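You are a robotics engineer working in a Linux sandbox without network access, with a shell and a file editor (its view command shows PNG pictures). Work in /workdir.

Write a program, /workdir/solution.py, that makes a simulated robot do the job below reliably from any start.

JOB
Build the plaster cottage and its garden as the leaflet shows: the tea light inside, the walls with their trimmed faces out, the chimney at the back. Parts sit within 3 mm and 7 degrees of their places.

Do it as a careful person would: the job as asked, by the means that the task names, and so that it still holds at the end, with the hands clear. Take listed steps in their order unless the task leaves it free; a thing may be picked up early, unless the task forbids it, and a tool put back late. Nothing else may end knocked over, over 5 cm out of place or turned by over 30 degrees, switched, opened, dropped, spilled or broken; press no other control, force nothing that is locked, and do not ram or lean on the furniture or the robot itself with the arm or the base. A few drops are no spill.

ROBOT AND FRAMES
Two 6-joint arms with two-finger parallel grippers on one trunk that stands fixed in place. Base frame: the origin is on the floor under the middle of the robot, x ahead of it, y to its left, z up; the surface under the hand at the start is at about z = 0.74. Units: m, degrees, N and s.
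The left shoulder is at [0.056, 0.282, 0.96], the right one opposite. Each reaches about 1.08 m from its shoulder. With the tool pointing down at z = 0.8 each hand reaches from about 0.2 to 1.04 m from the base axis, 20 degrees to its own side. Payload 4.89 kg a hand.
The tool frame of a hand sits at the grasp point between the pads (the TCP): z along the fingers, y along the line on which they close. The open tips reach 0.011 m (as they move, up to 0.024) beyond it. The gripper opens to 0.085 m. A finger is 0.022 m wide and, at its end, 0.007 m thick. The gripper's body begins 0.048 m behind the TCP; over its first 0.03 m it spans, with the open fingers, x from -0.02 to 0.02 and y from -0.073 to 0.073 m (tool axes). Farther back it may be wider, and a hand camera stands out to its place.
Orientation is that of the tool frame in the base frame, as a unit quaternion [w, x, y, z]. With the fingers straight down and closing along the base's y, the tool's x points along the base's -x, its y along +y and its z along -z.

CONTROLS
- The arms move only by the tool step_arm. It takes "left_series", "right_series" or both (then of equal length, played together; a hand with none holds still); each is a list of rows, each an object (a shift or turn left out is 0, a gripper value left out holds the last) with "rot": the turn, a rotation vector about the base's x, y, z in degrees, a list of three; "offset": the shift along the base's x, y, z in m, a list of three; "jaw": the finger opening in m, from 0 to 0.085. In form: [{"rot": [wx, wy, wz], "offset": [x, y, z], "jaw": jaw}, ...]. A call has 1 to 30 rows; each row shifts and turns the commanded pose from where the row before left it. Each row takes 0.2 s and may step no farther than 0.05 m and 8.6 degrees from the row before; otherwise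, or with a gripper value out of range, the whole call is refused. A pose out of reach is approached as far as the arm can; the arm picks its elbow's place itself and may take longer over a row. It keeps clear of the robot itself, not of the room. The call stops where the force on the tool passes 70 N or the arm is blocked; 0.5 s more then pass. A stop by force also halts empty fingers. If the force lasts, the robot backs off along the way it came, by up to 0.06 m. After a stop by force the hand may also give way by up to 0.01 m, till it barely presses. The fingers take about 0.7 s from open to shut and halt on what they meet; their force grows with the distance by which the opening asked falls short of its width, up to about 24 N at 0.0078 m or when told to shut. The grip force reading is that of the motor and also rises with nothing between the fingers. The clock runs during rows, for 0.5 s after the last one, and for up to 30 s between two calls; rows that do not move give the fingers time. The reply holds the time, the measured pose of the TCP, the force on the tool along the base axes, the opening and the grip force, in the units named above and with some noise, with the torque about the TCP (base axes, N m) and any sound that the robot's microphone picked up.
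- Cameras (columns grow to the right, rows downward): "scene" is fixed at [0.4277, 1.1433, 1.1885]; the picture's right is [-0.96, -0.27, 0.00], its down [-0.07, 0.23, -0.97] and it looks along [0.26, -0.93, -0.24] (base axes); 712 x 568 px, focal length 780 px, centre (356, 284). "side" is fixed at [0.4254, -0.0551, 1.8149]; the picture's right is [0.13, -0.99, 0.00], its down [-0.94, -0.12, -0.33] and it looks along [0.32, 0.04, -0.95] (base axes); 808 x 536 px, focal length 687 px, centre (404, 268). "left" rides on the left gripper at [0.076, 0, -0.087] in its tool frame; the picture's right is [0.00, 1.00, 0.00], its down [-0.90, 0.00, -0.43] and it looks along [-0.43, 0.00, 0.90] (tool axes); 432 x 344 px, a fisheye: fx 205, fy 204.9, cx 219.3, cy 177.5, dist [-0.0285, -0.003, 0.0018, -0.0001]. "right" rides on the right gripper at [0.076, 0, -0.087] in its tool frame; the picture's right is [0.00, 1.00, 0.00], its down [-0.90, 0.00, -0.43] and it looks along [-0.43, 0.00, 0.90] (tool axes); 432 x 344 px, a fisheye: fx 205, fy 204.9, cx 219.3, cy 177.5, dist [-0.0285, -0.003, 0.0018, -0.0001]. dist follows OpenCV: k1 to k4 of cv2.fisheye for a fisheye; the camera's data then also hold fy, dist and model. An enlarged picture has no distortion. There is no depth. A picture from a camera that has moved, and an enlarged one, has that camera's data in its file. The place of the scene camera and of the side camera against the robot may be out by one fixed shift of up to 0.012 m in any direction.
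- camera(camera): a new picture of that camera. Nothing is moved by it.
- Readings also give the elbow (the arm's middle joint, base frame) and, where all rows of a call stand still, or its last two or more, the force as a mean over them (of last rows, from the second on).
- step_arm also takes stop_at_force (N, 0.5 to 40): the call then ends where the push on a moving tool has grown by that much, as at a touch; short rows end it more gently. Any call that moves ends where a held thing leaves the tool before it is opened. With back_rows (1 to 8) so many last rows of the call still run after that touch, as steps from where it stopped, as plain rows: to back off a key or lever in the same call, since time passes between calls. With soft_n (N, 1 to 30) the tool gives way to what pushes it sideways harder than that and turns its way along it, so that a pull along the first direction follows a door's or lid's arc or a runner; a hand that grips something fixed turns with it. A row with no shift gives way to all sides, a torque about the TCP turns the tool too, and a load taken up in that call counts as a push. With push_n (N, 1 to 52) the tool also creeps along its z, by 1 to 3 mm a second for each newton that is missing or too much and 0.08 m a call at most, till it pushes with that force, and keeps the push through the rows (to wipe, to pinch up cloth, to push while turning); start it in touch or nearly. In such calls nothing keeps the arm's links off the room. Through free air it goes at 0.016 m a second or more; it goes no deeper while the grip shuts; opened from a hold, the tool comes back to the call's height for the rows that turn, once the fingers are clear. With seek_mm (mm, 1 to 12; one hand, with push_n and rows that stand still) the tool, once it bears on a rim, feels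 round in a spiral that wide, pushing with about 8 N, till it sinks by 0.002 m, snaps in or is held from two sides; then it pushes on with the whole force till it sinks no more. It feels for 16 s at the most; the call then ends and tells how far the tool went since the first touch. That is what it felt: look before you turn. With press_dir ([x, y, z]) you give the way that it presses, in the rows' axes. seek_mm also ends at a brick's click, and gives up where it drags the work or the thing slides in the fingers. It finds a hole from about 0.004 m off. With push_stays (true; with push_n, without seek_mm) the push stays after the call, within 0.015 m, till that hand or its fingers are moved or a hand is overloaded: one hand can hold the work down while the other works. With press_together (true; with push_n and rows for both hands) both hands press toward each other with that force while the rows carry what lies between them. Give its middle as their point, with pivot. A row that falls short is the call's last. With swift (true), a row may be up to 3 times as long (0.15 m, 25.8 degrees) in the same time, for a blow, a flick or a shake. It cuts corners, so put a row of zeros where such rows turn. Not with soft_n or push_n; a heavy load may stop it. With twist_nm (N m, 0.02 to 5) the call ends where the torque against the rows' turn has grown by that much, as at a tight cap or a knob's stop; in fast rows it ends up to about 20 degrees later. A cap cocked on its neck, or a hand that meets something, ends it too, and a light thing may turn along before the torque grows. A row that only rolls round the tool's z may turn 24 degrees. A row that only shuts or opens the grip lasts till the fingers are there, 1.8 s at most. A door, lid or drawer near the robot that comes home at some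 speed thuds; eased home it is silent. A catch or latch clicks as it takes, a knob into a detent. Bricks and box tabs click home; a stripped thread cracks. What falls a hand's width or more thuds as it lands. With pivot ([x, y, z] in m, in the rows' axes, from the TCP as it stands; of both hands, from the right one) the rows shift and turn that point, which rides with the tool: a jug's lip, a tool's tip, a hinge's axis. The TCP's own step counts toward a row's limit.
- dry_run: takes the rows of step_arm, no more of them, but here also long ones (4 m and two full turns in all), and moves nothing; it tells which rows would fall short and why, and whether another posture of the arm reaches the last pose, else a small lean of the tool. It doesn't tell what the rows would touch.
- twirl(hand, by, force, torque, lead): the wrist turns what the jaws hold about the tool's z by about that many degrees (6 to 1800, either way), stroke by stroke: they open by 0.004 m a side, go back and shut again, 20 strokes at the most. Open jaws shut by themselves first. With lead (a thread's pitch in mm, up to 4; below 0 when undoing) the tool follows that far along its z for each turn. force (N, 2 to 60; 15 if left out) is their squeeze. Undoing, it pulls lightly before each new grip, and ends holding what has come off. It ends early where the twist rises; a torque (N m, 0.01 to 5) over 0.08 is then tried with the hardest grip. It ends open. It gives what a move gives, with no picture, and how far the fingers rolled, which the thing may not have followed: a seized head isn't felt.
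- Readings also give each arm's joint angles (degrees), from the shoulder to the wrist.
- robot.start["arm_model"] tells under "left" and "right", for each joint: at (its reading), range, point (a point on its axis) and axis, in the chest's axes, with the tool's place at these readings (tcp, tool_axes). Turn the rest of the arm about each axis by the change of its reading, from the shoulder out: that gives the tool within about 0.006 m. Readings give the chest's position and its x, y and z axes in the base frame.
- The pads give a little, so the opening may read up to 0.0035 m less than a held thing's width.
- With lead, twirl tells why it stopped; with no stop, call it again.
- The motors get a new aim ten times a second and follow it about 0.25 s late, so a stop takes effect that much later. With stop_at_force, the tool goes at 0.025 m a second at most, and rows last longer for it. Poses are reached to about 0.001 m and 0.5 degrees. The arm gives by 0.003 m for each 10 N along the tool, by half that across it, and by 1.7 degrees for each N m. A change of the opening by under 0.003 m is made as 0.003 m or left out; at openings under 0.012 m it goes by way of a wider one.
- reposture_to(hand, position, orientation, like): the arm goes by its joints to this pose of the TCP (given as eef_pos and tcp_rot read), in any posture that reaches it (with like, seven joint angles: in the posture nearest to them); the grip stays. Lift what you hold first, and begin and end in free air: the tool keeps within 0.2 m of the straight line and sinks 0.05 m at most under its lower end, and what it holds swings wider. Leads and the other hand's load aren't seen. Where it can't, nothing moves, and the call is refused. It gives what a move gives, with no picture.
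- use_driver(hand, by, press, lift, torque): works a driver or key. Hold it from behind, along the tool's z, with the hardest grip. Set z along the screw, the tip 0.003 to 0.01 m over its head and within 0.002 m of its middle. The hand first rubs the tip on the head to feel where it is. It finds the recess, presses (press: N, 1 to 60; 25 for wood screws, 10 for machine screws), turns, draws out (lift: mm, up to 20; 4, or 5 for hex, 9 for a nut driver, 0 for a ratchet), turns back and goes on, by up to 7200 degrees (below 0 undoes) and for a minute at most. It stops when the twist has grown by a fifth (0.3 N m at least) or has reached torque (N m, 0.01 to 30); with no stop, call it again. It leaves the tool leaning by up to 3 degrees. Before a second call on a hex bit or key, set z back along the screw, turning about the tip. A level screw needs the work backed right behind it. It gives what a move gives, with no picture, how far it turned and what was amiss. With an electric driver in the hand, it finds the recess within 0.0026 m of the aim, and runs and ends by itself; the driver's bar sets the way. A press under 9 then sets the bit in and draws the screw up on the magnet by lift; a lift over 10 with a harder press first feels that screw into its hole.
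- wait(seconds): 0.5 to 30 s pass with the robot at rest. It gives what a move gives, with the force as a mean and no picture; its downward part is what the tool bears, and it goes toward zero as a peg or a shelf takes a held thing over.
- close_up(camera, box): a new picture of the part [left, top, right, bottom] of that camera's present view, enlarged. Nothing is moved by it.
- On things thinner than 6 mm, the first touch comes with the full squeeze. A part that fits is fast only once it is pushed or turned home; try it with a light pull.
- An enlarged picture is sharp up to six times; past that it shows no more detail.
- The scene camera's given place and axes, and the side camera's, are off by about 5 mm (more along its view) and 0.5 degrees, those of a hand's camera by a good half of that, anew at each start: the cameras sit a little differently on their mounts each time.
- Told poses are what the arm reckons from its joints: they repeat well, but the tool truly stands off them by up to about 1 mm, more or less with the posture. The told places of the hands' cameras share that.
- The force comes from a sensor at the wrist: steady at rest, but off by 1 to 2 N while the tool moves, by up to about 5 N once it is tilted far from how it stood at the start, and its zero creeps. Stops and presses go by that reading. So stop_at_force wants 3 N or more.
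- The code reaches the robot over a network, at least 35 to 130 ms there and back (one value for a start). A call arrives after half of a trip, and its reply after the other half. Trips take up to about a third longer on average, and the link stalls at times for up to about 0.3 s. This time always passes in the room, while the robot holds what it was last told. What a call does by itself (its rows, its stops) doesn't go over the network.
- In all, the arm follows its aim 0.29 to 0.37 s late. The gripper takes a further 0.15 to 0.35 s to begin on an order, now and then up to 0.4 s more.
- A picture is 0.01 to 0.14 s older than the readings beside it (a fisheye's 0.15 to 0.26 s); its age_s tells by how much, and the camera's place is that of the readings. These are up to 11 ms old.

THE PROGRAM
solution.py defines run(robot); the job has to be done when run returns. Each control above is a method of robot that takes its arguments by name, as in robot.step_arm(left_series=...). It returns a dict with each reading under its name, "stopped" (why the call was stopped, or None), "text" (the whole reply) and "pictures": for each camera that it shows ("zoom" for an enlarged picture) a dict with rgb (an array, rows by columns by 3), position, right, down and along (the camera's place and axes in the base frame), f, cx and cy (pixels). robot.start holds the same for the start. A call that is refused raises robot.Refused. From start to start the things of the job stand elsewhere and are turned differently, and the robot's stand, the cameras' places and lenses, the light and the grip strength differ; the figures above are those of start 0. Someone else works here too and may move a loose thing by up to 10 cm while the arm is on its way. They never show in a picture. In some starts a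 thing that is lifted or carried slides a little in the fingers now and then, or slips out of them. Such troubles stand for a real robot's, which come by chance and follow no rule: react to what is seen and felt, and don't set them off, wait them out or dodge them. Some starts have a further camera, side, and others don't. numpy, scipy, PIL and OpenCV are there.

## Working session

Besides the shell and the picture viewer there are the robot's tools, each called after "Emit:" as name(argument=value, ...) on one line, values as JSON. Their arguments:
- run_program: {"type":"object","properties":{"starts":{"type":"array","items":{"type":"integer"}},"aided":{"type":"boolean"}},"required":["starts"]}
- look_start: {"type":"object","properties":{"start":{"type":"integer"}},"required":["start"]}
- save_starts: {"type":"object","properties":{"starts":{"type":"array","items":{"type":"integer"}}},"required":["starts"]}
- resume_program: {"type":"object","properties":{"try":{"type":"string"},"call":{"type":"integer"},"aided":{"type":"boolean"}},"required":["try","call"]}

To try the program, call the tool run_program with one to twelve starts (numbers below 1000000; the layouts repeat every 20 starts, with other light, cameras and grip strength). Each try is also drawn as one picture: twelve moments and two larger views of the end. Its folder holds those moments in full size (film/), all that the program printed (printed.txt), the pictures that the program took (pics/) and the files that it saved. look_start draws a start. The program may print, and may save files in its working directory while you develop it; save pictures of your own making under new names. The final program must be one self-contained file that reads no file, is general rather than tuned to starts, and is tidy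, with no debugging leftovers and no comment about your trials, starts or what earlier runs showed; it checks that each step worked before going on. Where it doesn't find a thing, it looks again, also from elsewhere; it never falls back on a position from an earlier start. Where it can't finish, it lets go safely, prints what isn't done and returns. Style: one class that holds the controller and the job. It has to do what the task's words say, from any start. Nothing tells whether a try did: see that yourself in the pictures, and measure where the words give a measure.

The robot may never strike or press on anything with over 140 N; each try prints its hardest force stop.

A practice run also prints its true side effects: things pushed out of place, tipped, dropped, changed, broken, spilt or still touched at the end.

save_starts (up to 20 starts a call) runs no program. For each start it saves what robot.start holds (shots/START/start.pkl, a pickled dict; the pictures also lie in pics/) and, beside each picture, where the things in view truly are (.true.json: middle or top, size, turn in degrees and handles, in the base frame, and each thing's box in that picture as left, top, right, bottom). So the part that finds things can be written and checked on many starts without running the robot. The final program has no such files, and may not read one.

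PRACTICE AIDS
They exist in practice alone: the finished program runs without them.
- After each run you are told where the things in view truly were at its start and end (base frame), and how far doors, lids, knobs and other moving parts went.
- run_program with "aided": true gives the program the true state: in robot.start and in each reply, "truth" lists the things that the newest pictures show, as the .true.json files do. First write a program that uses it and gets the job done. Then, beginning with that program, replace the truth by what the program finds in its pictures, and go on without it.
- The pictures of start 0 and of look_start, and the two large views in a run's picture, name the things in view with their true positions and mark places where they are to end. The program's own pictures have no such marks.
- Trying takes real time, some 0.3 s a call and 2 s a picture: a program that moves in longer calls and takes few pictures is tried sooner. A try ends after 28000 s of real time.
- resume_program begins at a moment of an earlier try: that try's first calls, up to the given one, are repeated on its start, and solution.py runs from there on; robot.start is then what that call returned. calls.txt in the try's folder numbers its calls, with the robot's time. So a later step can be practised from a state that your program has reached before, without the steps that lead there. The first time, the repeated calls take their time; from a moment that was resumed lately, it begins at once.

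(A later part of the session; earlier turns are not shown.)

```bash
cd /workdir && cat src/e_arm.py src/f_plan.py src/h_robot.py
```

```text
# ---------------------------------------------------------------- the arms and the room around them

SHOULDERS = {"right": np.array([0.06, -0.42, 0.96]), "left": np.array([0.06, 0.42, 0.96])}
UPPER_ARM, FOREARM, WRIST_ASIDE, WRIST_AHEAD, HAND_LENGTH = 0.425, 0.392, 0.134, 0.1, 0.242
LINK_RADIUS, MOST_ROLL, MOST_TILT, LEAST_SPARE = 0.06, 168 * DEG, 56 * DEG, 5 * MM
ROW_SHIFT, ROW_TURN, ROWS_A_CALL = 0.045, 8.2 * DEG, 30


def wrist_axes(hand, positions, along):
    """The wrist's centre, the axis that leads to it, and the normal of the arm's plane toward the outside."""
    side = np.sign(SHOULDERS[hand][1])
    wrist = positions - HAND_LENGTH * along
    out = wrist - SHOULDERS[hand]
    bearing = np.arctan2(out[..., 1], out[..., 0]) + side * np.arcsin(np.minimum(WRIST_ASIDE / length(out[..., :2]), 1))
    across = np.stack([-np.sin(bearing), np.cos(bearing), np.zeros_like(bearing)], axis=-1)
    return wrist, unit(np.cross(along, across)), side * across


def posture(hand, tools):
    """For tool poses: the reach to spare, the last joint's roll, the tool's tilt and points along the links."""
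    along, facing = tools[..., :3, 2], -tools[..., :3, 0]
    wrist, ahead, outward = wrist_axes(hand, tools[..., :3, 3], along)
    bend = wrist - WRIST_AHEAD * ahead
    end = bend + WRIST_ASIDE * outward
    span = length(end - SHOULDERS[hand])[..., None]
    way = (end - SHOULDERS[hand]) / span
    foot = np.minimum((span ** 2 + UPPER_ARM ** 2 - FOREARM ** 2) / (2 * span), UPPER_ARM)
    elbow = SHOULDERS[hand] + foot * way + np.sqrt(UPPER_ARM ** 2 - foot ** 2) * unit(UP - way * way[..., 2:])
    return Record(spare=UPPER_ARM + FOREARM - span[..., 0], tilt=np.arccos(np.clip(-along[..., 2], -1, 1)),
                  roll=np.arctan2((facing * np.cross(along, ahead)).sum(axis=-1), (facing * ahead).sum(axis=-1)),
                  links=np.stack([wrist, bend, end, (2 * end + elbow) / 3, (end + 2 * elbow) / 3, elbow], axis=-2))


def strain(hand, tools):
    """How awkward tool poses are for the arm; endless where it can't take them."""
    arm = posture(hand, tools)
    cost = (arm.tilt / (22 * DEG)) ** 2 + (0.015 / np.maximum(arm.spare, 1e-6)) ** 2 + (arm.roll / (170 * DEG)) ** 2
    return np.where((arm.spare > LEAST_SPARE) & (np.abs(arm.roll) < MOST_ROLL) & (arm.tilt < MOST_TILT), cost, np.inf)


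def within_reach(hand, tool, spare=0.015):
    """The pose, drawn level toward the shoulder as far as the arm needs."""
    inward = unit((SHOULDERS[hand] - tool[:3, 3]) * [1, 1, 0]) * 3 * MM
    for _ in range(120):
        if posture(hand, tool).spare >= spare:
            break
        tool = shifted(tool, inward)
    return tool


def between(hand, start, end, step=ROW_SHIFT):
    """Poses on a straight line, a row apart, that roll the way round which the last joint allows."""
    rolls = posture(hand, np.array([start, end])).roll
    count = max(1, int(np.ceil(length(end[:3, 3] - start[:3, 3]) / step)))
    while True:
        shares = np.linspace(0, 1, count + 1)[:, None]
        positions, along = (start[:3, k] + shares * (end[:3, k] - start[:3, k]) for k in (3, 2))
        along, roll = unit(along), rolls[0] + shares * (rolls[1] - rolls[0])
        ahead = wrist_axes(hand, positions, along)[1]
        facing = np.cos(roll) * ahead + np.sin(roll) * np.cross(along, ahead)
        tools = np.tile(np.eye(4), (count + 1, 1, 1))
        tools[:, :3] = np.stack([-facing, np.cross(facing, along), along, positions], axis=-1)
        widest = Rotation.from_matrix(tools[1:, :3, :3] @ tools[:-1, :3, :3].transpose(0, 2, 1)).magnitude().max()
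        if widest <= ROW_TURN:
            return list(tools[1:])
        count = max(count + 1, int(count * widest / ROW_TURN))


def make_obstacle(corners):
    """A convex piece together with all that lies under it, so that the way up from a clear pose is clear too."""
    corners = np.vstack([corners, corners * [1, 1, 0]])
    return Record(planes=hull_planes(corners), low=corners.min(axis=0), high=corners.max(axis=0))


def clearance(points, obstacles, limit):
    """The least distance between points and obstacles, up to the limit."""
    least, low, high = limit, points.min(axis=0) - limit, points.max(axis=0) + limit
    for obstacle in obstacles:
        if (obstacle.low < high).all() and (obstacle.high > low).all():
            near = points[((points > obstacle.low - limit) & (points < obstacle.high + limit)).all(axis=1)]
            least = min(least, outside(obstacle.planes, near).min(initial=limit))
    return least


def room_for(hand, tools, skin, obstacles, limit=0.03):
    """The least clearance of the arm's links and of points that ride on the tool, over all these poses."""
    tools = np.reshape(tools, (-1, 4, 4))
    points = skin @ tools[:, :3, :3].transpose(0, 2, 1) + tools[:, None, :3, 3]
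    links = posture(hand, tools).links.reshape(-1, 3)
    return min(clearance(points.reshape(-1, 3), obstacles, limit), clearance(links, obstacles, limit + LINK_RADIUS) - LINK_RADIUS)


def aimed_at(target, yaw, tilt, distance, off_axis=16 * DEG):
    """The tool pose whose camera sees the target from that distance, along a ray tilted from the vertical."""
    tool = pointing_down(yaw, tilt - off_axis)
    return shifted(tool, target - carry(tool, CAMERA_PLACE + distance * np.array([-np.sin(off_axis), 0, np.cos(off_axis)])))


# ---------------------------------------------------------------- choosing grips

# Ways to take each kind: the point between the pads (mm), the turn of the line on which they close (degrees from y),
# the width, how far the tips reach past the point and how far the pads may sit to one side (mm), and a handicap.
GABLE_GRIPS = [((0, 0, 66), 0, 10, 14, 0, 0), ((20, 0, 56), 0, 10, 12, 0, 0.4), ((-20, 0, 56), 0, 10, 12, 0, 0.4)]
GRIPS = {
    "door gable": GABLE_GRIPS,
    "heart gable": GABLE_GRIPS,
    "wall": [((0, 0, 42), 0, 10, 11, 0, 0), ((16, 0, 44), 0, 10, 11, 0, 0.4), ((-16, 0, 44), 0, 10, 11, 0, 0.4)],
    "fence": [((0, 0, 26), 0, 8, 10, 0, 0), ((13, 0, 26), 0, 8, 10, 0, 0.4), ((-13, 0, 26), 0, 8, 10, 0, 0.4),
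              ((0, 0, 26), 90, 61, 8, 3, 2)],
    "roof": [((0, 0, 64), 90, 22, 8, 4, 0), ((0, 18, 64), 90, 22, 8, 4, 1), ((0, -18, 64), 90, 22, 8, 4, 1)],
    "chimney": [((0, 0, 25), 0, 24.8, 8, 4, 0)],
    "light": [((0, 0, 14.5), 0, 35.5, 4.5, 6, 0)],
    "tree": [((0, 0, 42), 0, 32.5, 8, 5, 0)],
    "toadstool": [((0, 0, 24), 0, 32, 7, 5, 0)],
    "frog": [((0, 2.75, 6.5), 0, 28, 3, 2, 0), ((0, 0, 6.5), 90, 38.2, 3, 6.5, 1.5)],
}
# Further ways to take a part that has fallen over: the height of the point on it, the line on which the pads close, the width.
LOW_GRIPS = {"door gable": [(42, X, 80)], "heart gable": [(42, X, 80)], "wall": [(30, X, 68), (28, UP, 56)],
             "fence": [(22, X, 61), (19.5, UP, 39)], "roof": [], "chimney": [(25, X, 24.8)], "light": [(11, X, 35.5)],
             "tree": [(40, X, 32.5)], "toadstool": [(24, X, 32)], "frog": [(5, X, 38.2)]}
LOW_DEPTHS, MOST_CANT = (1, 2, 3.2, 6), 20 * DEG
LEANS = (0, *(sign * lean for lean in (5, 10, 16, 22, 28, 35, 42, 50) for sign in (1, -1)))
# A roof that no square grip reaches is fetched nearer with the pads canted on its ridge.
CANTS = {"roof": (0, 6, -6, 11, -11, 16, -16)}
PLAY, LEAST_ROOM, HOVER = 9 * MM, 1.2 * MM, 45 * MM
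CHANGE_OF_HANDS, RELAY = 0.4, 5.0
# For each sort of seat, in mm: how far over it a part begins to enter, under which height it is surely in,
# and how widely the hand may feel round for it.
FITS = {"slot": (8, 5.5, 4), "wall": (8, 5.5, 2), "chimney": (9, 6.5, 4), "roof": (14, 6, 0), "frog": (4, 10, 0), "table": (0, 10, 0)}


def make_spot(support, seat, sort, place=None):
    entry, home, seek = FITS.get(sort, FITS["slot"])
    return Record(support=support, seat=seat, place=place, entry=entry * MM, home=home * MM, seek=seek)


def symmetries(kind):
    return [upright(0, 0, 0, yaw) for yaw in np.arange(0, 359 * DEG, period(kind) or 15 * DEG)]


@lru_cache(maxsize=None)
def usual_grips(kind):
    """Every grip that suits a standing part of a kind, with the tool's pose in the part's axes."""
    own = [make_obstacle(piece + UP) for piece in SHAPES[kind].pieces]
    grips = []
    for (point, axis, width, depth, aside, handicap), cant in product(GRIPS[kind], CANTS.get(kind, [0])):
        point, width, depth = np.array(point) * MM, width * MM, depth * MM
        opening = width + PLAY + abs(cant) * 0.5 * MM
        yaws = (axis, axis + 180) if period(kind) > np.pi else (axis,)
        for yaw, lean, side in product(yaws, LEANS, [0] if cant else {0, aside, -aside}):
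            tool = upright(*point, yaw * DEG) @ pose(turn=(cant * DEG, 0, 0)) @ pointing_down(0, lean * DEG)
            tool = tool @ pose((side * MM, 0, depth - tip_reach(width)))
            too_low = max(0.0, point[2] - depth - carry(tool, gripper(width).skin)[:, 2].min() - abs(cant) * 0.3 * MM)
            tool = shifted(tool, UP * too_low)
            if too_low < 0.4 * depth and clearance(carry(shifted(tool, UP), gripper(opening).skin), own, 0.01) > LEAST_ROOM:
                cost = handicap + 0.3 * bool(side) + 2 * too_low / depth + abs(cant)
                grips += [Record(tool=turn @ tool, width=width, opening=opening, handicap=cost, canted=bool(cant))
                          for turn in symmetries(kind)]
    return grips


def grips_for(kind, frame):
    """The usual grips, and for a fallen part those from above with the pads' lowest corner a little under the point."""
    grips = list(usual_grips(kind))
    for (height, axis, width), sign, lean, depth in product(LOW_GRIPS[kind] * int(tilt_of(frame) > STANDING), (1, -1), LEANS, LOW_DEPTHS):
        across, width = frame[:3, :3] @ axis * sign, width * MM
        point = upright(*carry(frame, UP * height * MM), np.arctan2(-across[0], across[1])) @ pose(turn=X * np.arcsin(across[2]))
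        tool = pointing_down(0, lean * DEG)
        pad = carry(tool, gripper_pieces(width)[0])
        lowest = pad[:, 2].min()
        tool = shifted(tool, (-pad[pad[:, 2] < lowest + 8 * MM, 0].mean(), 0, -lowest - depth * MM))
        grips.append(Record(tool=invert(frame) @ point @ tool, width=width, opening=min(width + PLAY, WIDEST),
                            handicap=2 / depth, canted=False))
    return grips


def crowding(scene, hand, frame, grip):
    """The cost of the tight fit among the scene's obstacles when the part is gripped at this pose."""
    tool = frame @ grip.tool
    key = (hand, grip.opening, (np.round(tool, 4) + 0.0).tobytes())
    if key not in scene.known:
        room = room_for(hand, tool, np.vstack([gripper(grip.width).skin, gripper(grip.opening).skin]), scene.obstacles, 0.015)
        scene.known[key] = (3 * MM / room) ** 2 if room > LEAST_ROOM else np.inf
    return scene.known[key]


def best_move(scene, start, spots, limit, grips=None, hands=HANDS):
    """The cheapest hand, grip and spot for taking the part from start, if any costs less than the limit."""
    grips, best = grips or grips_for(scene.kind, start), None
    grips = [grip for grip in grips if abs((start @ grip.tool)[2, 1]) < np.sin(MOST_CANT) and not (grip.canted and spots[0].place)]
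    if not grips:
        return None
    seats = [(spot, spot.seat @ turn) for spot in spots for turn in symmetries(scene.kind)]
    frames = np.array([start] + [spot.support.pose @ seat for spot, seat in seats])
    tools = frames[:, None] @ np.array([grip.tool for grip in grips])
    usable = (np.abs(tools[..., 2, 1]) < np.sin(MOST_CANT)) & (tools[..., 2, 2] < -np.cos(MOST_TILT))
    usable &= usable[0]
    for hand in hands:
        strains = np.full(usable.shape, np.inf)
        strains[usable] = np.maximum(strain(hand, tools[usable]), strain(hand, shifted(tools[usable], UP * HOVER)) / 2)
        bounds = strains[0] + strains[1:] + [grip.handicap for grip in grips] + CHANGE_OF_HANDS * (hand != scene.hand)
        for j, k in zip(*np.unravel_index(np.argsort(bounds, axis=None), bounds.shape)):
            if not bounds[j, k] < limit:
                break
            cost = bounds[j, k] + crowding(scene, hand, start, grips[k])
            if cost < limit:
                cost += crowding(scene, hand, frames[j + 1], grips[k])
            if cost < limit:
                best, limit = Record(hand=hand, grip=grips[k], spot=seats[j][0], seat=seats[j][1], cost=cost), cost
    return best


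def first_move(scene, start, goals, rests):
    """The move to one of the goals, or to one of the resting spots where two moves are much easier than one."""
    best, grips = best_move(scene, start, goals, np.inf), grips_for(scene.kind, start)
    limit = (best.cost if best else 200) - RELAY
    for rest in rests if limit > 0 else ():
        first = best_move(scene, start, [rest], limit, grips)
        second = first and best_move(scene, rest.support.pose @ first.seat, goals, limit - first.cost)
        if second:
            best, limit = first, first.cost + second.cost
            best.cost = limit + RELAY
    return best


# ---------------------------------------------------------------- the controller and the job

TABLE, TABLE_TINT = 0.74, np.array([0.93, 1.0, 1.05])
NEAREST_WALL = -0.55
TRAVEL_LEVEL = 0.125
PARKS = {"right": (0.36, -0.33, 1.05), "left": (0.33, 0.48, 1.05)}
TILES = [(0.93, -0.28), (0.93, -0.5), (0.93, -0.72), (0.67, -0.72), (0.67, -0.5), (0.67, -0.28), (0.67, -0.05), (0.93, -0.05),
         (0.93, 0.18), (0.67, 0.18)]
TILE_RADIUS = 0.175
KIT = ("leaflet", "base", "rack", "roof", "tree", "tree", "toadstool", "frog", "light", "chimney")
FURNISHINGS = ("leaflet", "base", "rack")
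SURE, LIKELY = 0.5, 0.3
TOUCH, DRIFT_GAIN = 4.0, 0.25
TRIAL_LEANS = [(0, 0), (0.12, 0.12), (-0.12, -0.12), (-0.12, 0.12), (0.12, -0.12)]
SQUEEZE, APPROACH = 4 * MM, 12 * MM
BETWEEN_GABLES = 60 * MM
NUDGES = (0, 1.2, -1.2, 0, 2.4, -2.4)
MOVES, ATTEMPTS, GOOD_FIT = 6, 7, 0.75


class Setback(Exception):
    """A step didn't work out."""


class CottageBuilder:
    def __init__(self, robot):
        self.robot, self.readings = robot, robot.start
        self.hands = {}
        for name in HANDS:
            lens, tool = make_view(robot.start["pictures"][name], np.eye(4), 1), self.tool(name)
            self.hands[name] = Record(name=name, aim=tool, opening=WIDEST, lens=lens, seat=invert(tool) @ lens.told,
                                      mount=np.eye(4), balance=colour_balance(lens, TABLE, TABLE_TINT), calibrated=False)
        self.hand = None
        self.load = None
        self.things = []
        self.table = Record(pose=upright(0, 0, TABLE), place=None, front=np.inf)
        for kind in KIT:
            self.add(kind)
        self.leaflet, self.base, self.rack = self.things[:3]
        self.wall = min(NEAREST_WALL, posture("right", self.tool("right")).links[:, 1].min() - LINK_RADIUS - 0.025)

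    # ------------------------------------------------------------ what is known of the things

    def add(self, kind, frame=None, support=None):
        thing = Record(kind=kind, shape=SHAPES[kind], pose=None, support=support, place=None, lost=True, obstacles=[])
        self.things.append(thing)
        if frame is not None:
            self.settle(thing, frame)

    def settle(self, thing, frame):
        """Notes a thing's pose; what stands on it goes with it."""
        for other in self.things:
            if other.support is thing:
                self.settle(other, frame @ invert(thing.pose) @ other.pose)
        if thing.pose is None:
            self.table.front = min(self.table.front, carry(frame, thing.shape.corners)[:, 0].min())
        touchable = UP * 2 * MM * (thing is self.base)
        thing.pose, thing.lost = frame, False
        thing.obstacles = [make_obstacle(carry(frame, piece) - touchable) for piece in thing.shape.pieces]

    def miss(self, thing):
        """Notes that a thing has to be found again, and returns the setback that this is."""
        thing.lost, thing.support, thing.place, thing.obstacles = True, None, None, []
        return Setback(f"the {thing.kind} isn't where it was")

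    def obstacles(self, but=None):
        room = [box((0, 2), (-2, 2), [TABLE]), box((-1, 2), (-2, self.wall), [3])]
        standing = [thing for thing in self.things if thing is not but]
        if self.load:
            standing = [thing for thing in standing if thing is not self.load.part and thing.support is not self.load.part]
        return [make_obstacle(piece) for piece in room] + [piece for thing in standing for piece in thing.obstacles]

    def blockers(self, but=None):
        """What may hide a thing: all the others whose poses are sure."""
        return [(thing.pose, thing.shape.solid, 1.5 * MM) for thing in self.things
                if thing is not but and not thing.lost and not (thing.support and thing.support.lost)]

    # ------------------------------------------------------------ moving

    def tool(self, name=None):
        name = name or self.hand.name
        w, x, y, z = self.readings[name + "_tcp_rot"]
        return pose(self.readings[name + "_eef_pos"], Rotation.from_quat([x, y, z, w]).as_rotvec())

    def gap(self):
        return self.readings[self.hand.name + "_gripper_width"]

    def play(self, tools, **options):
        """Sends one row for each pose; False if the robot stopped on the way."""
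        rows = [{"offset": (end - start)[:3, 3].tolist(), "rot": (turn_between(start, end) / DEG).tolist(), "jaw": self.hand.opening}
                for start, end in zip([self.hand.aim, *tools], tools)]
        self.hand.aim = tools[-1]
        for first in range(0, len(rows), ROWS_A_CALL):
            self.readings = self.robot.step_arm(**{self.hand.name + "_series": rows[first:first + ROWS_A_CALL]}, **options)
            if self.readings["stopped"]:
                self.hand.aim = self.tool()
                return False
        return True

    def near(self, goal):
        return length((goal - self.tool())[:3, 3]) < 2 * MM and length(turn_between(self.tool(), goal)) < DEG

    def go(self, *stops, step=ROW_SHIFT):
        """Moves through free air by way of these poses and comes to rest at the last."""
        for _ in range(3):
            tools = [self.hand.aim]
            for stop in stops:
                tools += between(self.hand.name, tools[-1], stop, step)
            if not self.play(tools[1:] + [stops[-1]]):
                raise Setback("the arm was " + self.readings["stopped"])
            for _ in range(4):
                if self.near(stops[-1]):
                    self.hand.aim = blend(self.hand.aim, self.tool(), DRIFT_GAIN)
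                    return
                self.readings = self.robot.wait(seconds=0.5)
            self.hand.aim, stops = self.tool(), stops[-1:]
        raise Setback("the arm fell short")

    def line_up(self, goal, point):
        """Puts a point that rides with the tool closely over where the goal has it.

        The joints move in small jumps, so slightly different leans about that point are tried.
        """
        for k, lean in enumerate(TRIAL_LEANS):
            self.go(goal @ pose(point) @ pose(turn=(*np.radians(lean), 0)) @ pose(-point), step=0.01)
            if length((carry(self.tool(), point) - carry(goal, point))[:2]) < (0.35 + 0.07 * k) * MM:
                break

    def feel(self, offset, step):
        """Moves slowly by the offset; False if something is met on the way."""
        start, way = self.hand.aim, unit(offset)
        free = self.play(between(self.hand.name, start, shifted(start, offset), step), stop_at_force=TOUCH)
        if not free:
            self.hand.aim = shifted(start, way * (way @ (self.tool() - start)[:3, 3]))
        return free

    def set_fingers(self, opening):
        self.hand.opening = opening
        self.play([self.hand.aim])

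    def cargo(self):
        """Points on the hand and on what it holds, in the tool's axes."""
        if self.load is None:
            return gripper(self.hand.opening).skin
        shape = self.load.part.shape
        return np.vstack([gripper(self.load.grip.width).skin, carry(self.load.held, np.vstack([shape.corners, shape.points]))])

    def aloft(self, tool, level=TRAVEL_LEVEL):
        """The pose, raised till the hand and its load are at that level over the table, and within reach."""
        lowest = carry(tool, self.cargo())[:, 2].min()
        return within_reach(self.hand.name, shifted(tool, UP * max(0.0, TABLE + level - lowest)))

    def above(self, tool, least):
        """The nearest pose over this one, at least so much higher, where the hand and its load are well clear."""
        skin, obstacles = self.cargo() if self.load else np.vstack([self.cargo(), gripper(WIDEST).skin]), self.obstacles()
        for lift in np.arange(least, 0.16, 0.01):
            raised = within_reach(self.hand.name, shifted(tool, way_up(tool) * lift), LEAST_SPARE)
            if clearance(carry(raised, skin), obstacles, 0.02) > 0.011:
                break
        return raised

    def berth(self, tool):
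        """The pose, or one a little to its side from which the load passes its neighbours better on the way up or down."""
        points, obstacles = carry(tool, self.cargo()), self.obstacles()
        offsets = np.vstack([np.zeros(3), post(oval(0, 0, 7 * MM, count=8), [0])])
        best = max(offsets, key=lambda offset: clearance(points + offset, obstacles, 6 * MM) - 0.3 * length(offset))
        return within_reach(self.hand.name, shifted(tool, best), LEAST_SPARE)

    def rise(self):
        """Lifts the hand, and its load, clear of all that is near."""
        lifted = shifted(self.hand.aim, way_up(self.hand.aim) * 0.014)
        stops = [within_reach(self.hand.name, lifted, LEAST_SPARE)]
        if self.load and not np.allclose(self.berth(lifted), stops[0]):
            stops.append(self.berth(lifted))
        self.go(*stops, self.above(stops[-1], 0.008), step=0.014)

    def travel(self, goal):
        """Moves to a pose in free air, over the top of everything unless it is close by."""
        name, start, skin, obstacles = self.hand.name, self.hand.aim, self.cargo(), self.obstacles()
        levels = (0, TRAVEL_LEVEL, 0.18, 0.24, 0.3)[int(length((goal - start)[:2, 3]) > 0.08):]
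        wanted = min(0.02, room_for(name, [start, goal], skin, obstacles) - 2 * MM)
        for inward, level in product((0, 0.12), levels):
            first, last = self.aloft(start, level), self.aloft(goal, level)
            drawn = [shifted(tool, unit(-tool[:3, 3] * [1, 1, 0]) * inward) for tool in (first, last) if inward]
            stops = [start, first, *drawn, last, goal]
            stops = [start] + [stop for before, stop in zip(stops, stops[1:]) if not np.allclose(before, stop)]
            tools = np.array([start] + [tool for pair in zip(stops, stops[1:]) for tool in between(name, *pair, 0.015)])
            if posture(name, tools).spare.min() > LEAST_SPARE / 2 and room_for(name, tools, skin, obstacles) >= wanted:
                return self.go(*stops[1:] or [goal])
        raise Setback("no clear way for the hand")

    def park(self):
        self.hand.opening = WIDEST
        self.travel(shifted(pointing_down(), PARKS[self.hand.name]))

    def use(self, name):
        """Makes this the working hand, with the other one out of its way."""
        if self.hand is None:
            self.hand = self.hands[HANDS[1 - HANDS.index(name)]]
        if self.hand.name != name:
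            self.park()
            self.hand = self.hands[name]
```

```bash
cd /workdir && cat src/i_look.py src/j_job.py
```

```text
    # ------------------------------------------------------------ looking

    def picture(self, points=None):
        """A new view; enlarged to frame the points, if any are given."""
        name, lens = self.hand.name, self.hand.lens
        if points is None:
            picture = self.robot.camera(camera=name)["pictures"][name]
        else:
            lens.camera = self.tool() @ self.hand.seat @ self.hand.mount
            pixels = np.clip(project(lens, points), 0, lens.size)
            low, high = pixels.min(axis=0), pixels.max(axis=0)
            half = np.clip((high - low).max() / 2, 36, 140)
            middle = np.clip((low + high) / 2, half, lens.size - half)
            frame = np.rint(np.r_[middle - half, middle + half]).astype(int).tolist()
            picture = self.robot.close_up(camera=name, box=frame)["pictures"]["zoom"]
        view = make_view(picture, self.hand.mount, self.hand.balance)
        view.tool = view.told @ invert(self.hand.seat)
        view.fingers = (view.tool, gripper(self.gap()).solid, 2 * MM)
        if self.load:
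            self.settle(self.load.part, view.tool @ self.load.held)
        return view

    @staticmethod
    def bearing(name, point):
        out = point - SHOULDERS[name]
        return np.arctan2(out[1], out[0])

    def station(self, name, target, yaws, tilts, distances):
        """The easiest pose from which a hand's camera is aimed at the target, or None; yaws count from the arm's bearing."""
        choices = product(self.bearing(name, target) + np.radians(yaws), np.radians(tilts), distances)
        tools = np.array([aimed_at(target, *choice) for choice in choices])
        costs = strain(name, tools)
        skin, obstacles = self.cargo() if self.load else gripper(WIDEST).skin, self.obstacles()
        for k in np.argsort(costs, kind="stable")[:np.isfinite(costs).sum()]:
            if room_for(name, tools[k], skin, obstacles) > 0.02:
                return tools[k]
        return None

    def visit(self, target, tilts, distances):
        """Aims the camera at the target, with the other hand if this one can't; False if neither can."""
        for name in sorted(HANDS, key=lambda name: name != self.hand.name)[:1 if self.load else 2]:
            tool = self.station(name, target, (0, 25, -25, 50, -50, 80, -80), tilts, distances)
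            if tool is not None:
                self.use(name)
                if not self.load:
                    self.hand.opening = WIDEST
                self.travel(tool)
                return True
        return False

    def tour(self, target, points, stations):
        """Views of the points from those of the stations (yaws, tilts, distance) that the working hand can take."""
        views = []
        for yaws, tilts, distance in stations:
            tool = self.station(self.hand.name, target, yaws, tilts, (distance, distance + 0.04))
            if tool is not None:
                self.travel(tool)
                views.append(self.picture(points))
        return views

    def calibrate(self, thing):
        """Finds how the working hand's camera truly sits, from several views of a thing; returns the last view."""
        target = carry(thing.pose, UP * PLATE * MM)
        square = wrap(heading(thing.pose) + np.pi / 2 - self.bearing(self.hand.name, target), np.pi) / DEG
        views = self.tour(target, carry(thing.pose, np.vstack([thing.shape.corners * 1.1, (0, 0, 0.1)])),
                          [((-80, -60), (16, 28), 0.24), ((0,), (16, 28), 0.38), ((80, 60), (16, 28), 0.24),
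                           ((square, square / 2), (36, 44), 0.29)])
        mount, frame, count = calibrate(views, thing.shape, thing.pose, self.hand.mount, TABLE, self.blockers(thing))
        if count < 3:
            raise self.miss(thing)
        self.hand.mount, self.hand.calibrated = mount, True
        self.settle(thing, upright(*frame[:2, 3], TABLE, heading(frame)))
        views[-1].camera = views[-1].told @ mount
        return views[-1]

    def unexplained(self, view, point, thing):
        """Whether a patch of colour at this point may be the thing, given the others that are known."""
        others = [other for other in self.things if other is not thing and not other.lost and other.support is not thing]
        foot = np.array([[*point[:2], TABLE + 5 * MM]])
        return (0.4 < point[0] < 1.3 and self.wall < point[1] < 0.42
                and clearance(foot, [piece for other in others for piece in other.obstacles], 0.02) > 8 * MM
                and unhidden(view, point[None], [(other.pose, other.shape.solid, 0) for other in others])[0])

    def sighting(self, view, thing):
        """The best sign in the view of a lost thing that stands on the table, or None."""
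        results = search(view, thing.kind, TABLE, self.blockers(), lambda point: self.unexplained(view, point, thing))
        for found in results:
            found.merit *= min(1.0, found.whole / (0.5 if thing.kind in FURNISHINGS else 0.95)) ** 2
            if thing is self.rack and thing.pose is not None and length(turn_between(thing.pose, found.pose)) > np.pi / 2:
                found.pose = found.pose @ upright(0, 0, 0, np.pi)
        return max(results, key=lambda found: found.merit, default=None)

    def look_for(self, things):
        """Searches the table tile by tile, from where the things were last seen, till none of them is lost."""
        last_seen = [tuple(thing.pose[:2, 3]) for thing in things if thing.lost and thing.pose is not None]
        doubtful = []
        for x, y in last_seen + sorted(TILES, key=lambda tile: length(np.subtract(tile, last_seen[0])) if last_seen else 0):
            lost = [thing for thing in things if thing.lost]
            if not lost:
                break
            y = max(y, self.wall + 0.13)
            if not self.load:
                self.use("left" if y > 0.1 else "right")
            if not self.visit(np.array([x, y, TABLE]), (8, 16, 24, 32, 40, 48), (0.45,)):
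                continue
            views = {}
            for thing in lost:
                wide = thing.kind in FURNISHINGS
                if wide not in views:
                    views[wide] = self.picture(None if wide else post(oval(x, y, TILE_RADIUS), [TABLE + 0.02]))
                found = self.sighting(views[wide], thing)
                if found and found.merit > SURE:
                    self.settle(thing, found.pose)
                elif found and found.merit > LIKELY:
                    doubtful.append((found, thing, views[wide]))
        for found, thing, view in sorted(doubtful, key=lambda entry: -entry[0].merit):
            if thing.lost and self.unexplained(view, carry(found.pose, thing.shape.middle), thing):
                self.settle(thing, found.pose)

    def locate(self, part, x, y):
        """Looks round a point from three sides for a lost part, however it may lie; False if it isn't there."""
        centre = np.array([x, max(y, self.wall + 0.1), TABLE])
        if not self.load:
            self.use("left" if y > 0.05 else "right")
        if not self.visit(centre, (8, 16, 24, 32, 40), (0.4,)):
            return False
        views = [self.picture(post(oval(*centre[:2], HUNT_RADIUS + part.shape.radius), [TABLE + 0.02]))]
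        for thing in (self.base, self.rack):
            if length(thing.pose[:3, 3] - centre) < HUNT_RADIUS and not self.confirm(views[0], thing):
                raise self.miss(thing)
        frames = likely_poses(views[0], part.kind, centre, self.blockers()) + [part.pose] * (part.pose is not None)
        views += self.tour(centre, post(oval(*centre[:2], HUNT_RADIUS + part.shape.radius / 2), [TABLE + 0.02]),
                           [((-80, -60, -40), (28, 36, 44), 0.3), ((80, 60, 40), (28, 36, 44), 0.3)])
        found = hunt(views, part.kind, frames, self.blockers())
        if found.merit > LIKELY:
            self.settle(part, squared_up(part.kind, found.pose, TABLE))
        return not part.lost

    def find_wall(self):
        if self.visit(np.array([*TILES[0], TABLE]), (8, 16), (0.45,)):
            end = table_end(self.picture(), TABLE)
            if end is not None:
                self.wall = min(self.wall, end - 0.02)

    def survey(self):
        """Finds whatever is lost or not yet known, and calibrates each hand's camera once."""
        right, left = (self.hands[name] for name in HANDS)
        if not right.calibrated:
            self.use("right")
            self.find_wall()
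        self.look_for([self.base, self.rack] + [self.leaflet] * (not right.calibrated))
        if self.base.lost or self.rack.lost:
            raise Setback("the base or the rack can't be found")
        if not left.calibrated and not any(thing.support is self.rack for thing in self.things):
            for _, x, y in RACK_SLOTS:
                self.add("door gable", self.rack.pose @ upright(x * MM, y * MM, FLOOR * MM), self.rack)
        if not right.calibrated:
            self.use("right")
            self.calibrate(self.base)
        self.look_for([thing for thing in self.things if thing.pose is None and thing is not self.leaflet])
        if not left.calibrated:
            self.use("left")
            view = self.calibrate(self.rack)
            self.things = [thing for thing in self.things if thing.support is not self.rack]
            frame, panels = rack_contents(view, self.rack.pose, self.blockers())
            self.settle(self.rack, frame)
            for kind, found in panels:
                self.add(kind, found.pose, self.rack)
        for part in self.things:
            if part.lost and part is not self.leaflet:
                x, y = part.pose[:2, 3] if part.pose is not None else (0.75, -0.3)
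                grid = sorted(box(np.arange(0.6, 1.05, 0.2), np.arange(-0.65, 0.4, 0.2), [0])[:, :2], key=lambda point: length(point - (x, y)))
                if not any(self.locate(part, *point) for point in [(x, y), *grid]):
                    raise Setback(f"the {part.kind} can't be found")

    def confirm(self, view, thing, shift=8 * MM, turn=8 * DEG):
        """Renews a thing's pose from the view; False if it isn't there."""
        found = judge(view, thing.kind, thing.pose, shift, turn, self.blockers(thing))
        there = found.merit > LIKELY and length(found.change[:2]) < 1.6 * shift
        if there:
            self.settle(thing, found.pose)
        return there

    def inspect(self, part):
        """Renews a part's pose from close by, and that of the base or rack that it stands on."""
        lost = part
        for tilts in ((16, 26, 36, 46), (4, 30, 42)):
            middle = carry(part.pose, part.shape.middle)
            if not self.visit(middle, tilts, np.array([0.16, 0.2, 0.25]) + part.shape.radius):
                break
            reach = part.shape.radius + (0.05 if part.support else 0.015)
            view = self.picture(middle + box(*[(-reach * 0.7, reach * 0.7)] * 3))
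            lost = part.support if part.support and not self.confirm(view, part.support, 8 * MM, 3 * DEG) else part
            if lost is part and self.confirm(view, part, *((2.5 * MM, 4 * DEG) if part.support else ())):
                return
        raise self.miss(lost)

    # ------------------------------------------------------------ where parts can go

    def placed(self, name):
        return next((thing for thing in self.things if thing.place == name), None)

    def spot(self, name):
        """A place of the leaflet, as a seat on what bears it."""
        kind, x, y, z, yaw = PLACES[name]
        if kind == "chimney":
            return make_spot(self.placed("roof"), upright(0, PEG * MM, RIDGE_TOP * MM), kind, name)
        outward = pose((0, -0.4 * MM * kind.endswith("gable"), 0))
        return make_spot(self.base, upright(x * MM, y * MM, z * MM, yaw * DEG) @ outward, kind, name)

    def free_slots(self, part):
        """The spots of the rack that would take a panel."""
        slots = [(x * MM, y * MM, FLOOR * MM) for size, x, y in RACK_SLOTS if part.kind.endswith(size)]
        others = np.array([thing.pose[:3, 3] for thing in self.things if thing is not part and not thing.lost])
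        return [make_spot(self.rack, upright(*slot, yaw), "slot") for slot in slots
                if length(others - carry(self.rack.pose, slot)).min() > 0.02 for yaw in (0, np.pi)]

    def rests(self, part, tilts=(0,)):
        """Spots of free table where a part can be set down at these tilts."""
        obstacles, radius = self.obstacles(part)[1:], part.shape.radius
        grid = box(np.arange(self.table.front + radius + 0.01, 0.96, 0.025), np.arange(-0.55, 0.25, 0.025), [TABLE + 5 * MM])
        rooms = np.array([clearance(point[None], obstacles, radius + 0.06) - radius for point in grid])
        chosen = []
        for k in np.argsort(length(grid[:, :2] - (0.68, -0.15)) - 5 * rooms):
            if rooms[k] > 0.01 and len(chosen) < 6 and all(length(grid[k] - point) > 0.1 for point in chosen):
                chosen.append(grid[k])
        return [make_spot(self.table, upright(x, y, 0, yaw) @ tipped(part.kind, tilt), "table") for x, y, _ in chosen
                for tilt in tilts for yaw in np.arange(0, (2 * np.pi if tilt else period(part.kind)) or DEG, 30 * DEG)]

    def scene(self, part):
        return Record(kind=part.kind, obstacles=self.obstacles(part), hand=self.hand.name, known={})

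    def plan(self, parts, spot):
        """The easiest of the parts to bring to the spot, and its next move; a fallen one is first stood up."""
        options = []
        for part in parts:
            if tilt_of(part.pose) < STANDING:
                goals, rests = [spot], self.free_slots(part) or self.rests(part)
            else:
                goals, rests = self.rests(part), self.rests(part, TILTS[part.kind][0])
            move = goals and first_move(self.scene(part), part.pose, goals, rests)
            if move:
                options.append((part, move))
        if not options:
            raise Setback(f"no {parts[0].kind} can be reached")
        return min(options, key=lambda option: option[1].cost)

    # ------------------------------------------------------------ moving one part

    def holds(self):
        """Whether something keeps the fingers from the opening asked."""
        return self.gap() > self.hand.opening + SQUEEZE / 3

    def take(self, part, grip):
        """Grips a part and lifts it clear. The fingers are never told to shut, which would crush the plaster."""
        tool = part.pose @ grip.tool
        self.hand.opening = grip.opening
        self.travel(self.above(tool, 0.02))
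        view = self.picture(carry(part.pose, part.shape.corners * 1.5))
        found = judge(view, part.kind, part.pose, 3 * MM, 3 * DEG, self.blockers(part))
        if found.count and found.share < 0.4:
            raise self.miss(part)
        if not self.feel((tool - self.hand.aim)[:3, 3] + way_up(tool) * 4 * MM, 4 * MM):
            raise self.miss(part)
        self.go(tool)
        slack = (invert(self.tool()) @ tool)[:3, 3] * [1, 0, 1]
        self.set_fingers(grip.width - SQUEEZE)
        if abs(self.gap() - grip.width) > SQUEEZE / 2:
            self.set_fingers(grip.opening)
            raise self.miss(part)
        part.support = part.place = None
        held = shifted(invert(grip.tool), slack)
        self.load = Record(part=part, grip=grip, gripped=held, held=held, shown=held)
        self.load.shown = self.in_hand(self.picture(carry(part.pose, part.shape.corners * 1.3)))
        self.rise()

    def in_hand(self, view):
        """The part's pose in the tool's axes as the view shows it; as first shown where the view can't tell."""
        load, shape = self.load, self.load.part.shape
        if load.grip.width < 0.012:
            pads = view.tool @ pose((0, 0, tip_reach(load.grip.width) - 8 * MM))
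            pads[:3, 0], pads[:3, 2] = np.cross(way_up(pads), pads[:3, 1]), -way_up(pads)
            found = fit_edge_on(view, shape, view.tool @ load.shown, pads)
        else:
            found = fit([view], shape, view.tool @ load.shown, [0, 0, 9 * MM, 0, 0, 0])
        return invert(view.tool) @ found.pose if found.share > 0.5 else load.shown

    def sight(self, move, shift):
        """Renews, from one picture, how far the part has slid between the pads and where its seat is."""
        load, support = self.load, move.spot.support
        goal = support.pose @ move.seat
        view = self.picture(np.vstack([carry(self.tool() @ load.held, load.part.shape.corners * 1.2),
                                       post(oval(*goal[:2, 3], load.part.shape.radius + 0.04), [goal[2, 3]])]))
        if not self.holds():
            raise Setback(f"the {load.part.kind} slipped")
        load.held = self.in_hand(view) @ invert(load.shown) @ load.gripped
        self.settle(load.part, view.tool @ load.held)
        if support is not self.table and not self.confirm(view, support, shift, shift / 0.15):
            raise self.miss(support)

    def seek(self, width):
        """Feels round for the hole in a spiral, with a light push."""
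        self.readings = self.robot.step_arm(**{self.hand.name + "_series": [{"jaw": self.hand.opening}] * 3},
                                            push_n=7, seek_mm=width, press_dir=[0, 0, -1])
        self.hand.aim = self.tool()

    def put(self, move):
        """Carries the held part to its seat, feels it home and lets go."""
        spot, part = move.spot, self.load.part
        narrows = BETWEEN_GABLES if part.kind == "wall" and spot.place else spot.entry

        def over(height, nudge=0.0):
            tool = shifted(spot.support.pose @ move.seat, UP * height) @ invert(self.load.held)
            return shifted(tool, unit(np.cross(tool[:3, 1], UP)) * nudge)

        def short():
            return (self.tool() - over(0))[2, 3]

        self.travel(self.above(self.aloft(over(narrows)), 0))
        self.sight(move, 8 * MM)
        hover = self.berth(over(narrows + APPROACH))
        self.go(self.above(hover, 0.02), hover, step=0.03)
        for nudge in NUDGES:
            self.sight(move, 3 * MM)
            before = spot.support.pose
            self.line_up(over(narrows + APPROACH, nudge * MM), self.load.held[:3, 3])
            self.feel(-UP * (narrows + APPROACH + 6 * MM), 1.4 * MM)
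            first = short()
            if spot.seek and 3.5 * MM < first < spot.entry + APPROACH:
                self.seek(spot.seek)
            if short() < spot.home or first - short() > spot.entry - 3 * MM > 0:
                break
            narrows = spot.entry if short() < spot.entry + APPROACH else narrows
            self.go(shifted(self.hand.aim, UP * (narrows + APPROACH - short())), step=0.006)
        else:
            raise Setback(f"the {part.kind} doesn't go into its place")
        if spot.support.place:
            self.sight(move, 5 * MM)
            self.go(shifted(self.hand.aim, (before - spot.support.pose)[:3, 3]), step=MM)
            self.settle(spot.support, before)
        self.let_go(spot.support.pose @ move.seat, None if spot.support is self.table else spot.support)

    def let_go(self, frame, support=None):
        load, self.load = self.load, None
        self.set_fingers(load.grip.opening)
        load.part.support = support
        self.settle(load.part, frame)
        self.rise()

    def recover(self):
        """Frees the hand after a setback: a dropped part is noted as lost, a held one is set down on the table."""
        self.readings = self.robot.wait(seconds=1)
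        self.hand.aim = self.tool()
        if self.load and not self.holds():
            self.set_fingers(max(self.hand.opening - SQUEEZE, SQUEEZE))
            if not self.holds():
                self.miss(self.load.part)
                self.load = None
        self.rise()
        if self.load:
            self.survey()
            part, grip = self.load.part, self.load.grip
            rests = self.rests(part, (0, *TILTS[part.kind][0]))
            start = shifted(pointing_down(), PARKS[self.hand.name]) @ invert(grip.tool)
            move = rests and best_move(self.scene(part), start, rests, np.inf, [grip], [self.hand.name])
            if not move:
                raise Setback(f"there is no room to set the {part.kind} down")
            self.put(move)

    # ------------------------------------------------------------ the whole job

    def misfit(self, part, spot):
        """How far a part is from its seat, as a share of what is allowed."""
        off = invert(spot.support.pose @ spot.seat) @ part.pose
        turn = wrap(heading(off), period(part.kind)) if period(part.kind) else 0.0
        return max(length(off[:3, 3]) / (3 * MM), np.hypot(turn, tilt_of(off)) / (7 * DEG))

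    def fill(self, name):
        """Moves a part, by as many steps as it takes, till it is seen to sit in one place of the leaflet."""
        spot = self.spot(name)
        parts = [part for part in self.things if part.kind == PLACES[name][0] and part.place in (None, name)]
        for part in parts:
            part.place = None
        for _ in range(MOVES):
            part = min(parts, key=lambda part: self.misfit(part, spot))
            if self.misfit(part, spot) < GOOD_FIT:
                part.support = spot.support
                self.inspect(part)
                if self.misfit(part, spot) < GOOD_FIT:
                    part.place = name
                    return
            in_the_way = length((spot.support.pose @ spot.seat - part.pose)[:3, 3]) < part.shape.radius
            part, move = self.plan([part] if in_the_way else parts, spot)
            self.use(move.hand)
            before = part.pose
            self.inspect(part)
            if length((part.pose - before)[:3, 3]) < 5 * MM and length(turn_between(before, part.pose)) < 4 * DEG:
                self.use(move.hand)
                self.take(part, move.grip)
                self.put(move)
        raise Setback("it doesn't come to its place")

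    def persist(self, name):
        """Fills a place, starting afresh after each setback; False if that doesn't help."""
        for attempt in range(ATTEMPTS):
            try:
                if attempt:
                    self.recover()
                self.survey()
                for earlier in takewhile(lambda other: other != name, PLACES):
                    if not self.placed(earlier):
                        self.fill(earlier)
                self.fill(name)
                return True
            except (Setback, self.robot.Refused) as setback:
                print(f"{name}: {setback}")
        return False

    def withdraw(self):
        """Lowers anything still held till it bears, lets go and parks the hand."""
        try:
            self.readings = self.robot.wait(seconds=0.5)
            self.hand.aim = self.tool()
            if self.load:
                self.feel(UP * (TABLE - carry(self.tool(), self.cargo())[:, 2].min()), 3 * MM)
                self.let_go(self.tool() @ self.load.held)
            self.rise()
            self.park()
        except (Setback, self.robot.Refused) as setback:
            print(f"parking: {setback}")

    def build(self):
        """Fills the places in the leaflet's order, then checks once more those that the roof doesn't hide."""
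        names = list(PLACES)
        all(self.persist(name) for name in names + names[names.index("roof"):])
        self.withdraw()
        missing = [name for name in names if not self.placed(name)]
        print("Not done: " + ", ".join(missing) if missing else "The cottage and its garden are built.")


def run(robot):
    CottageBuilder(robot).build()
```

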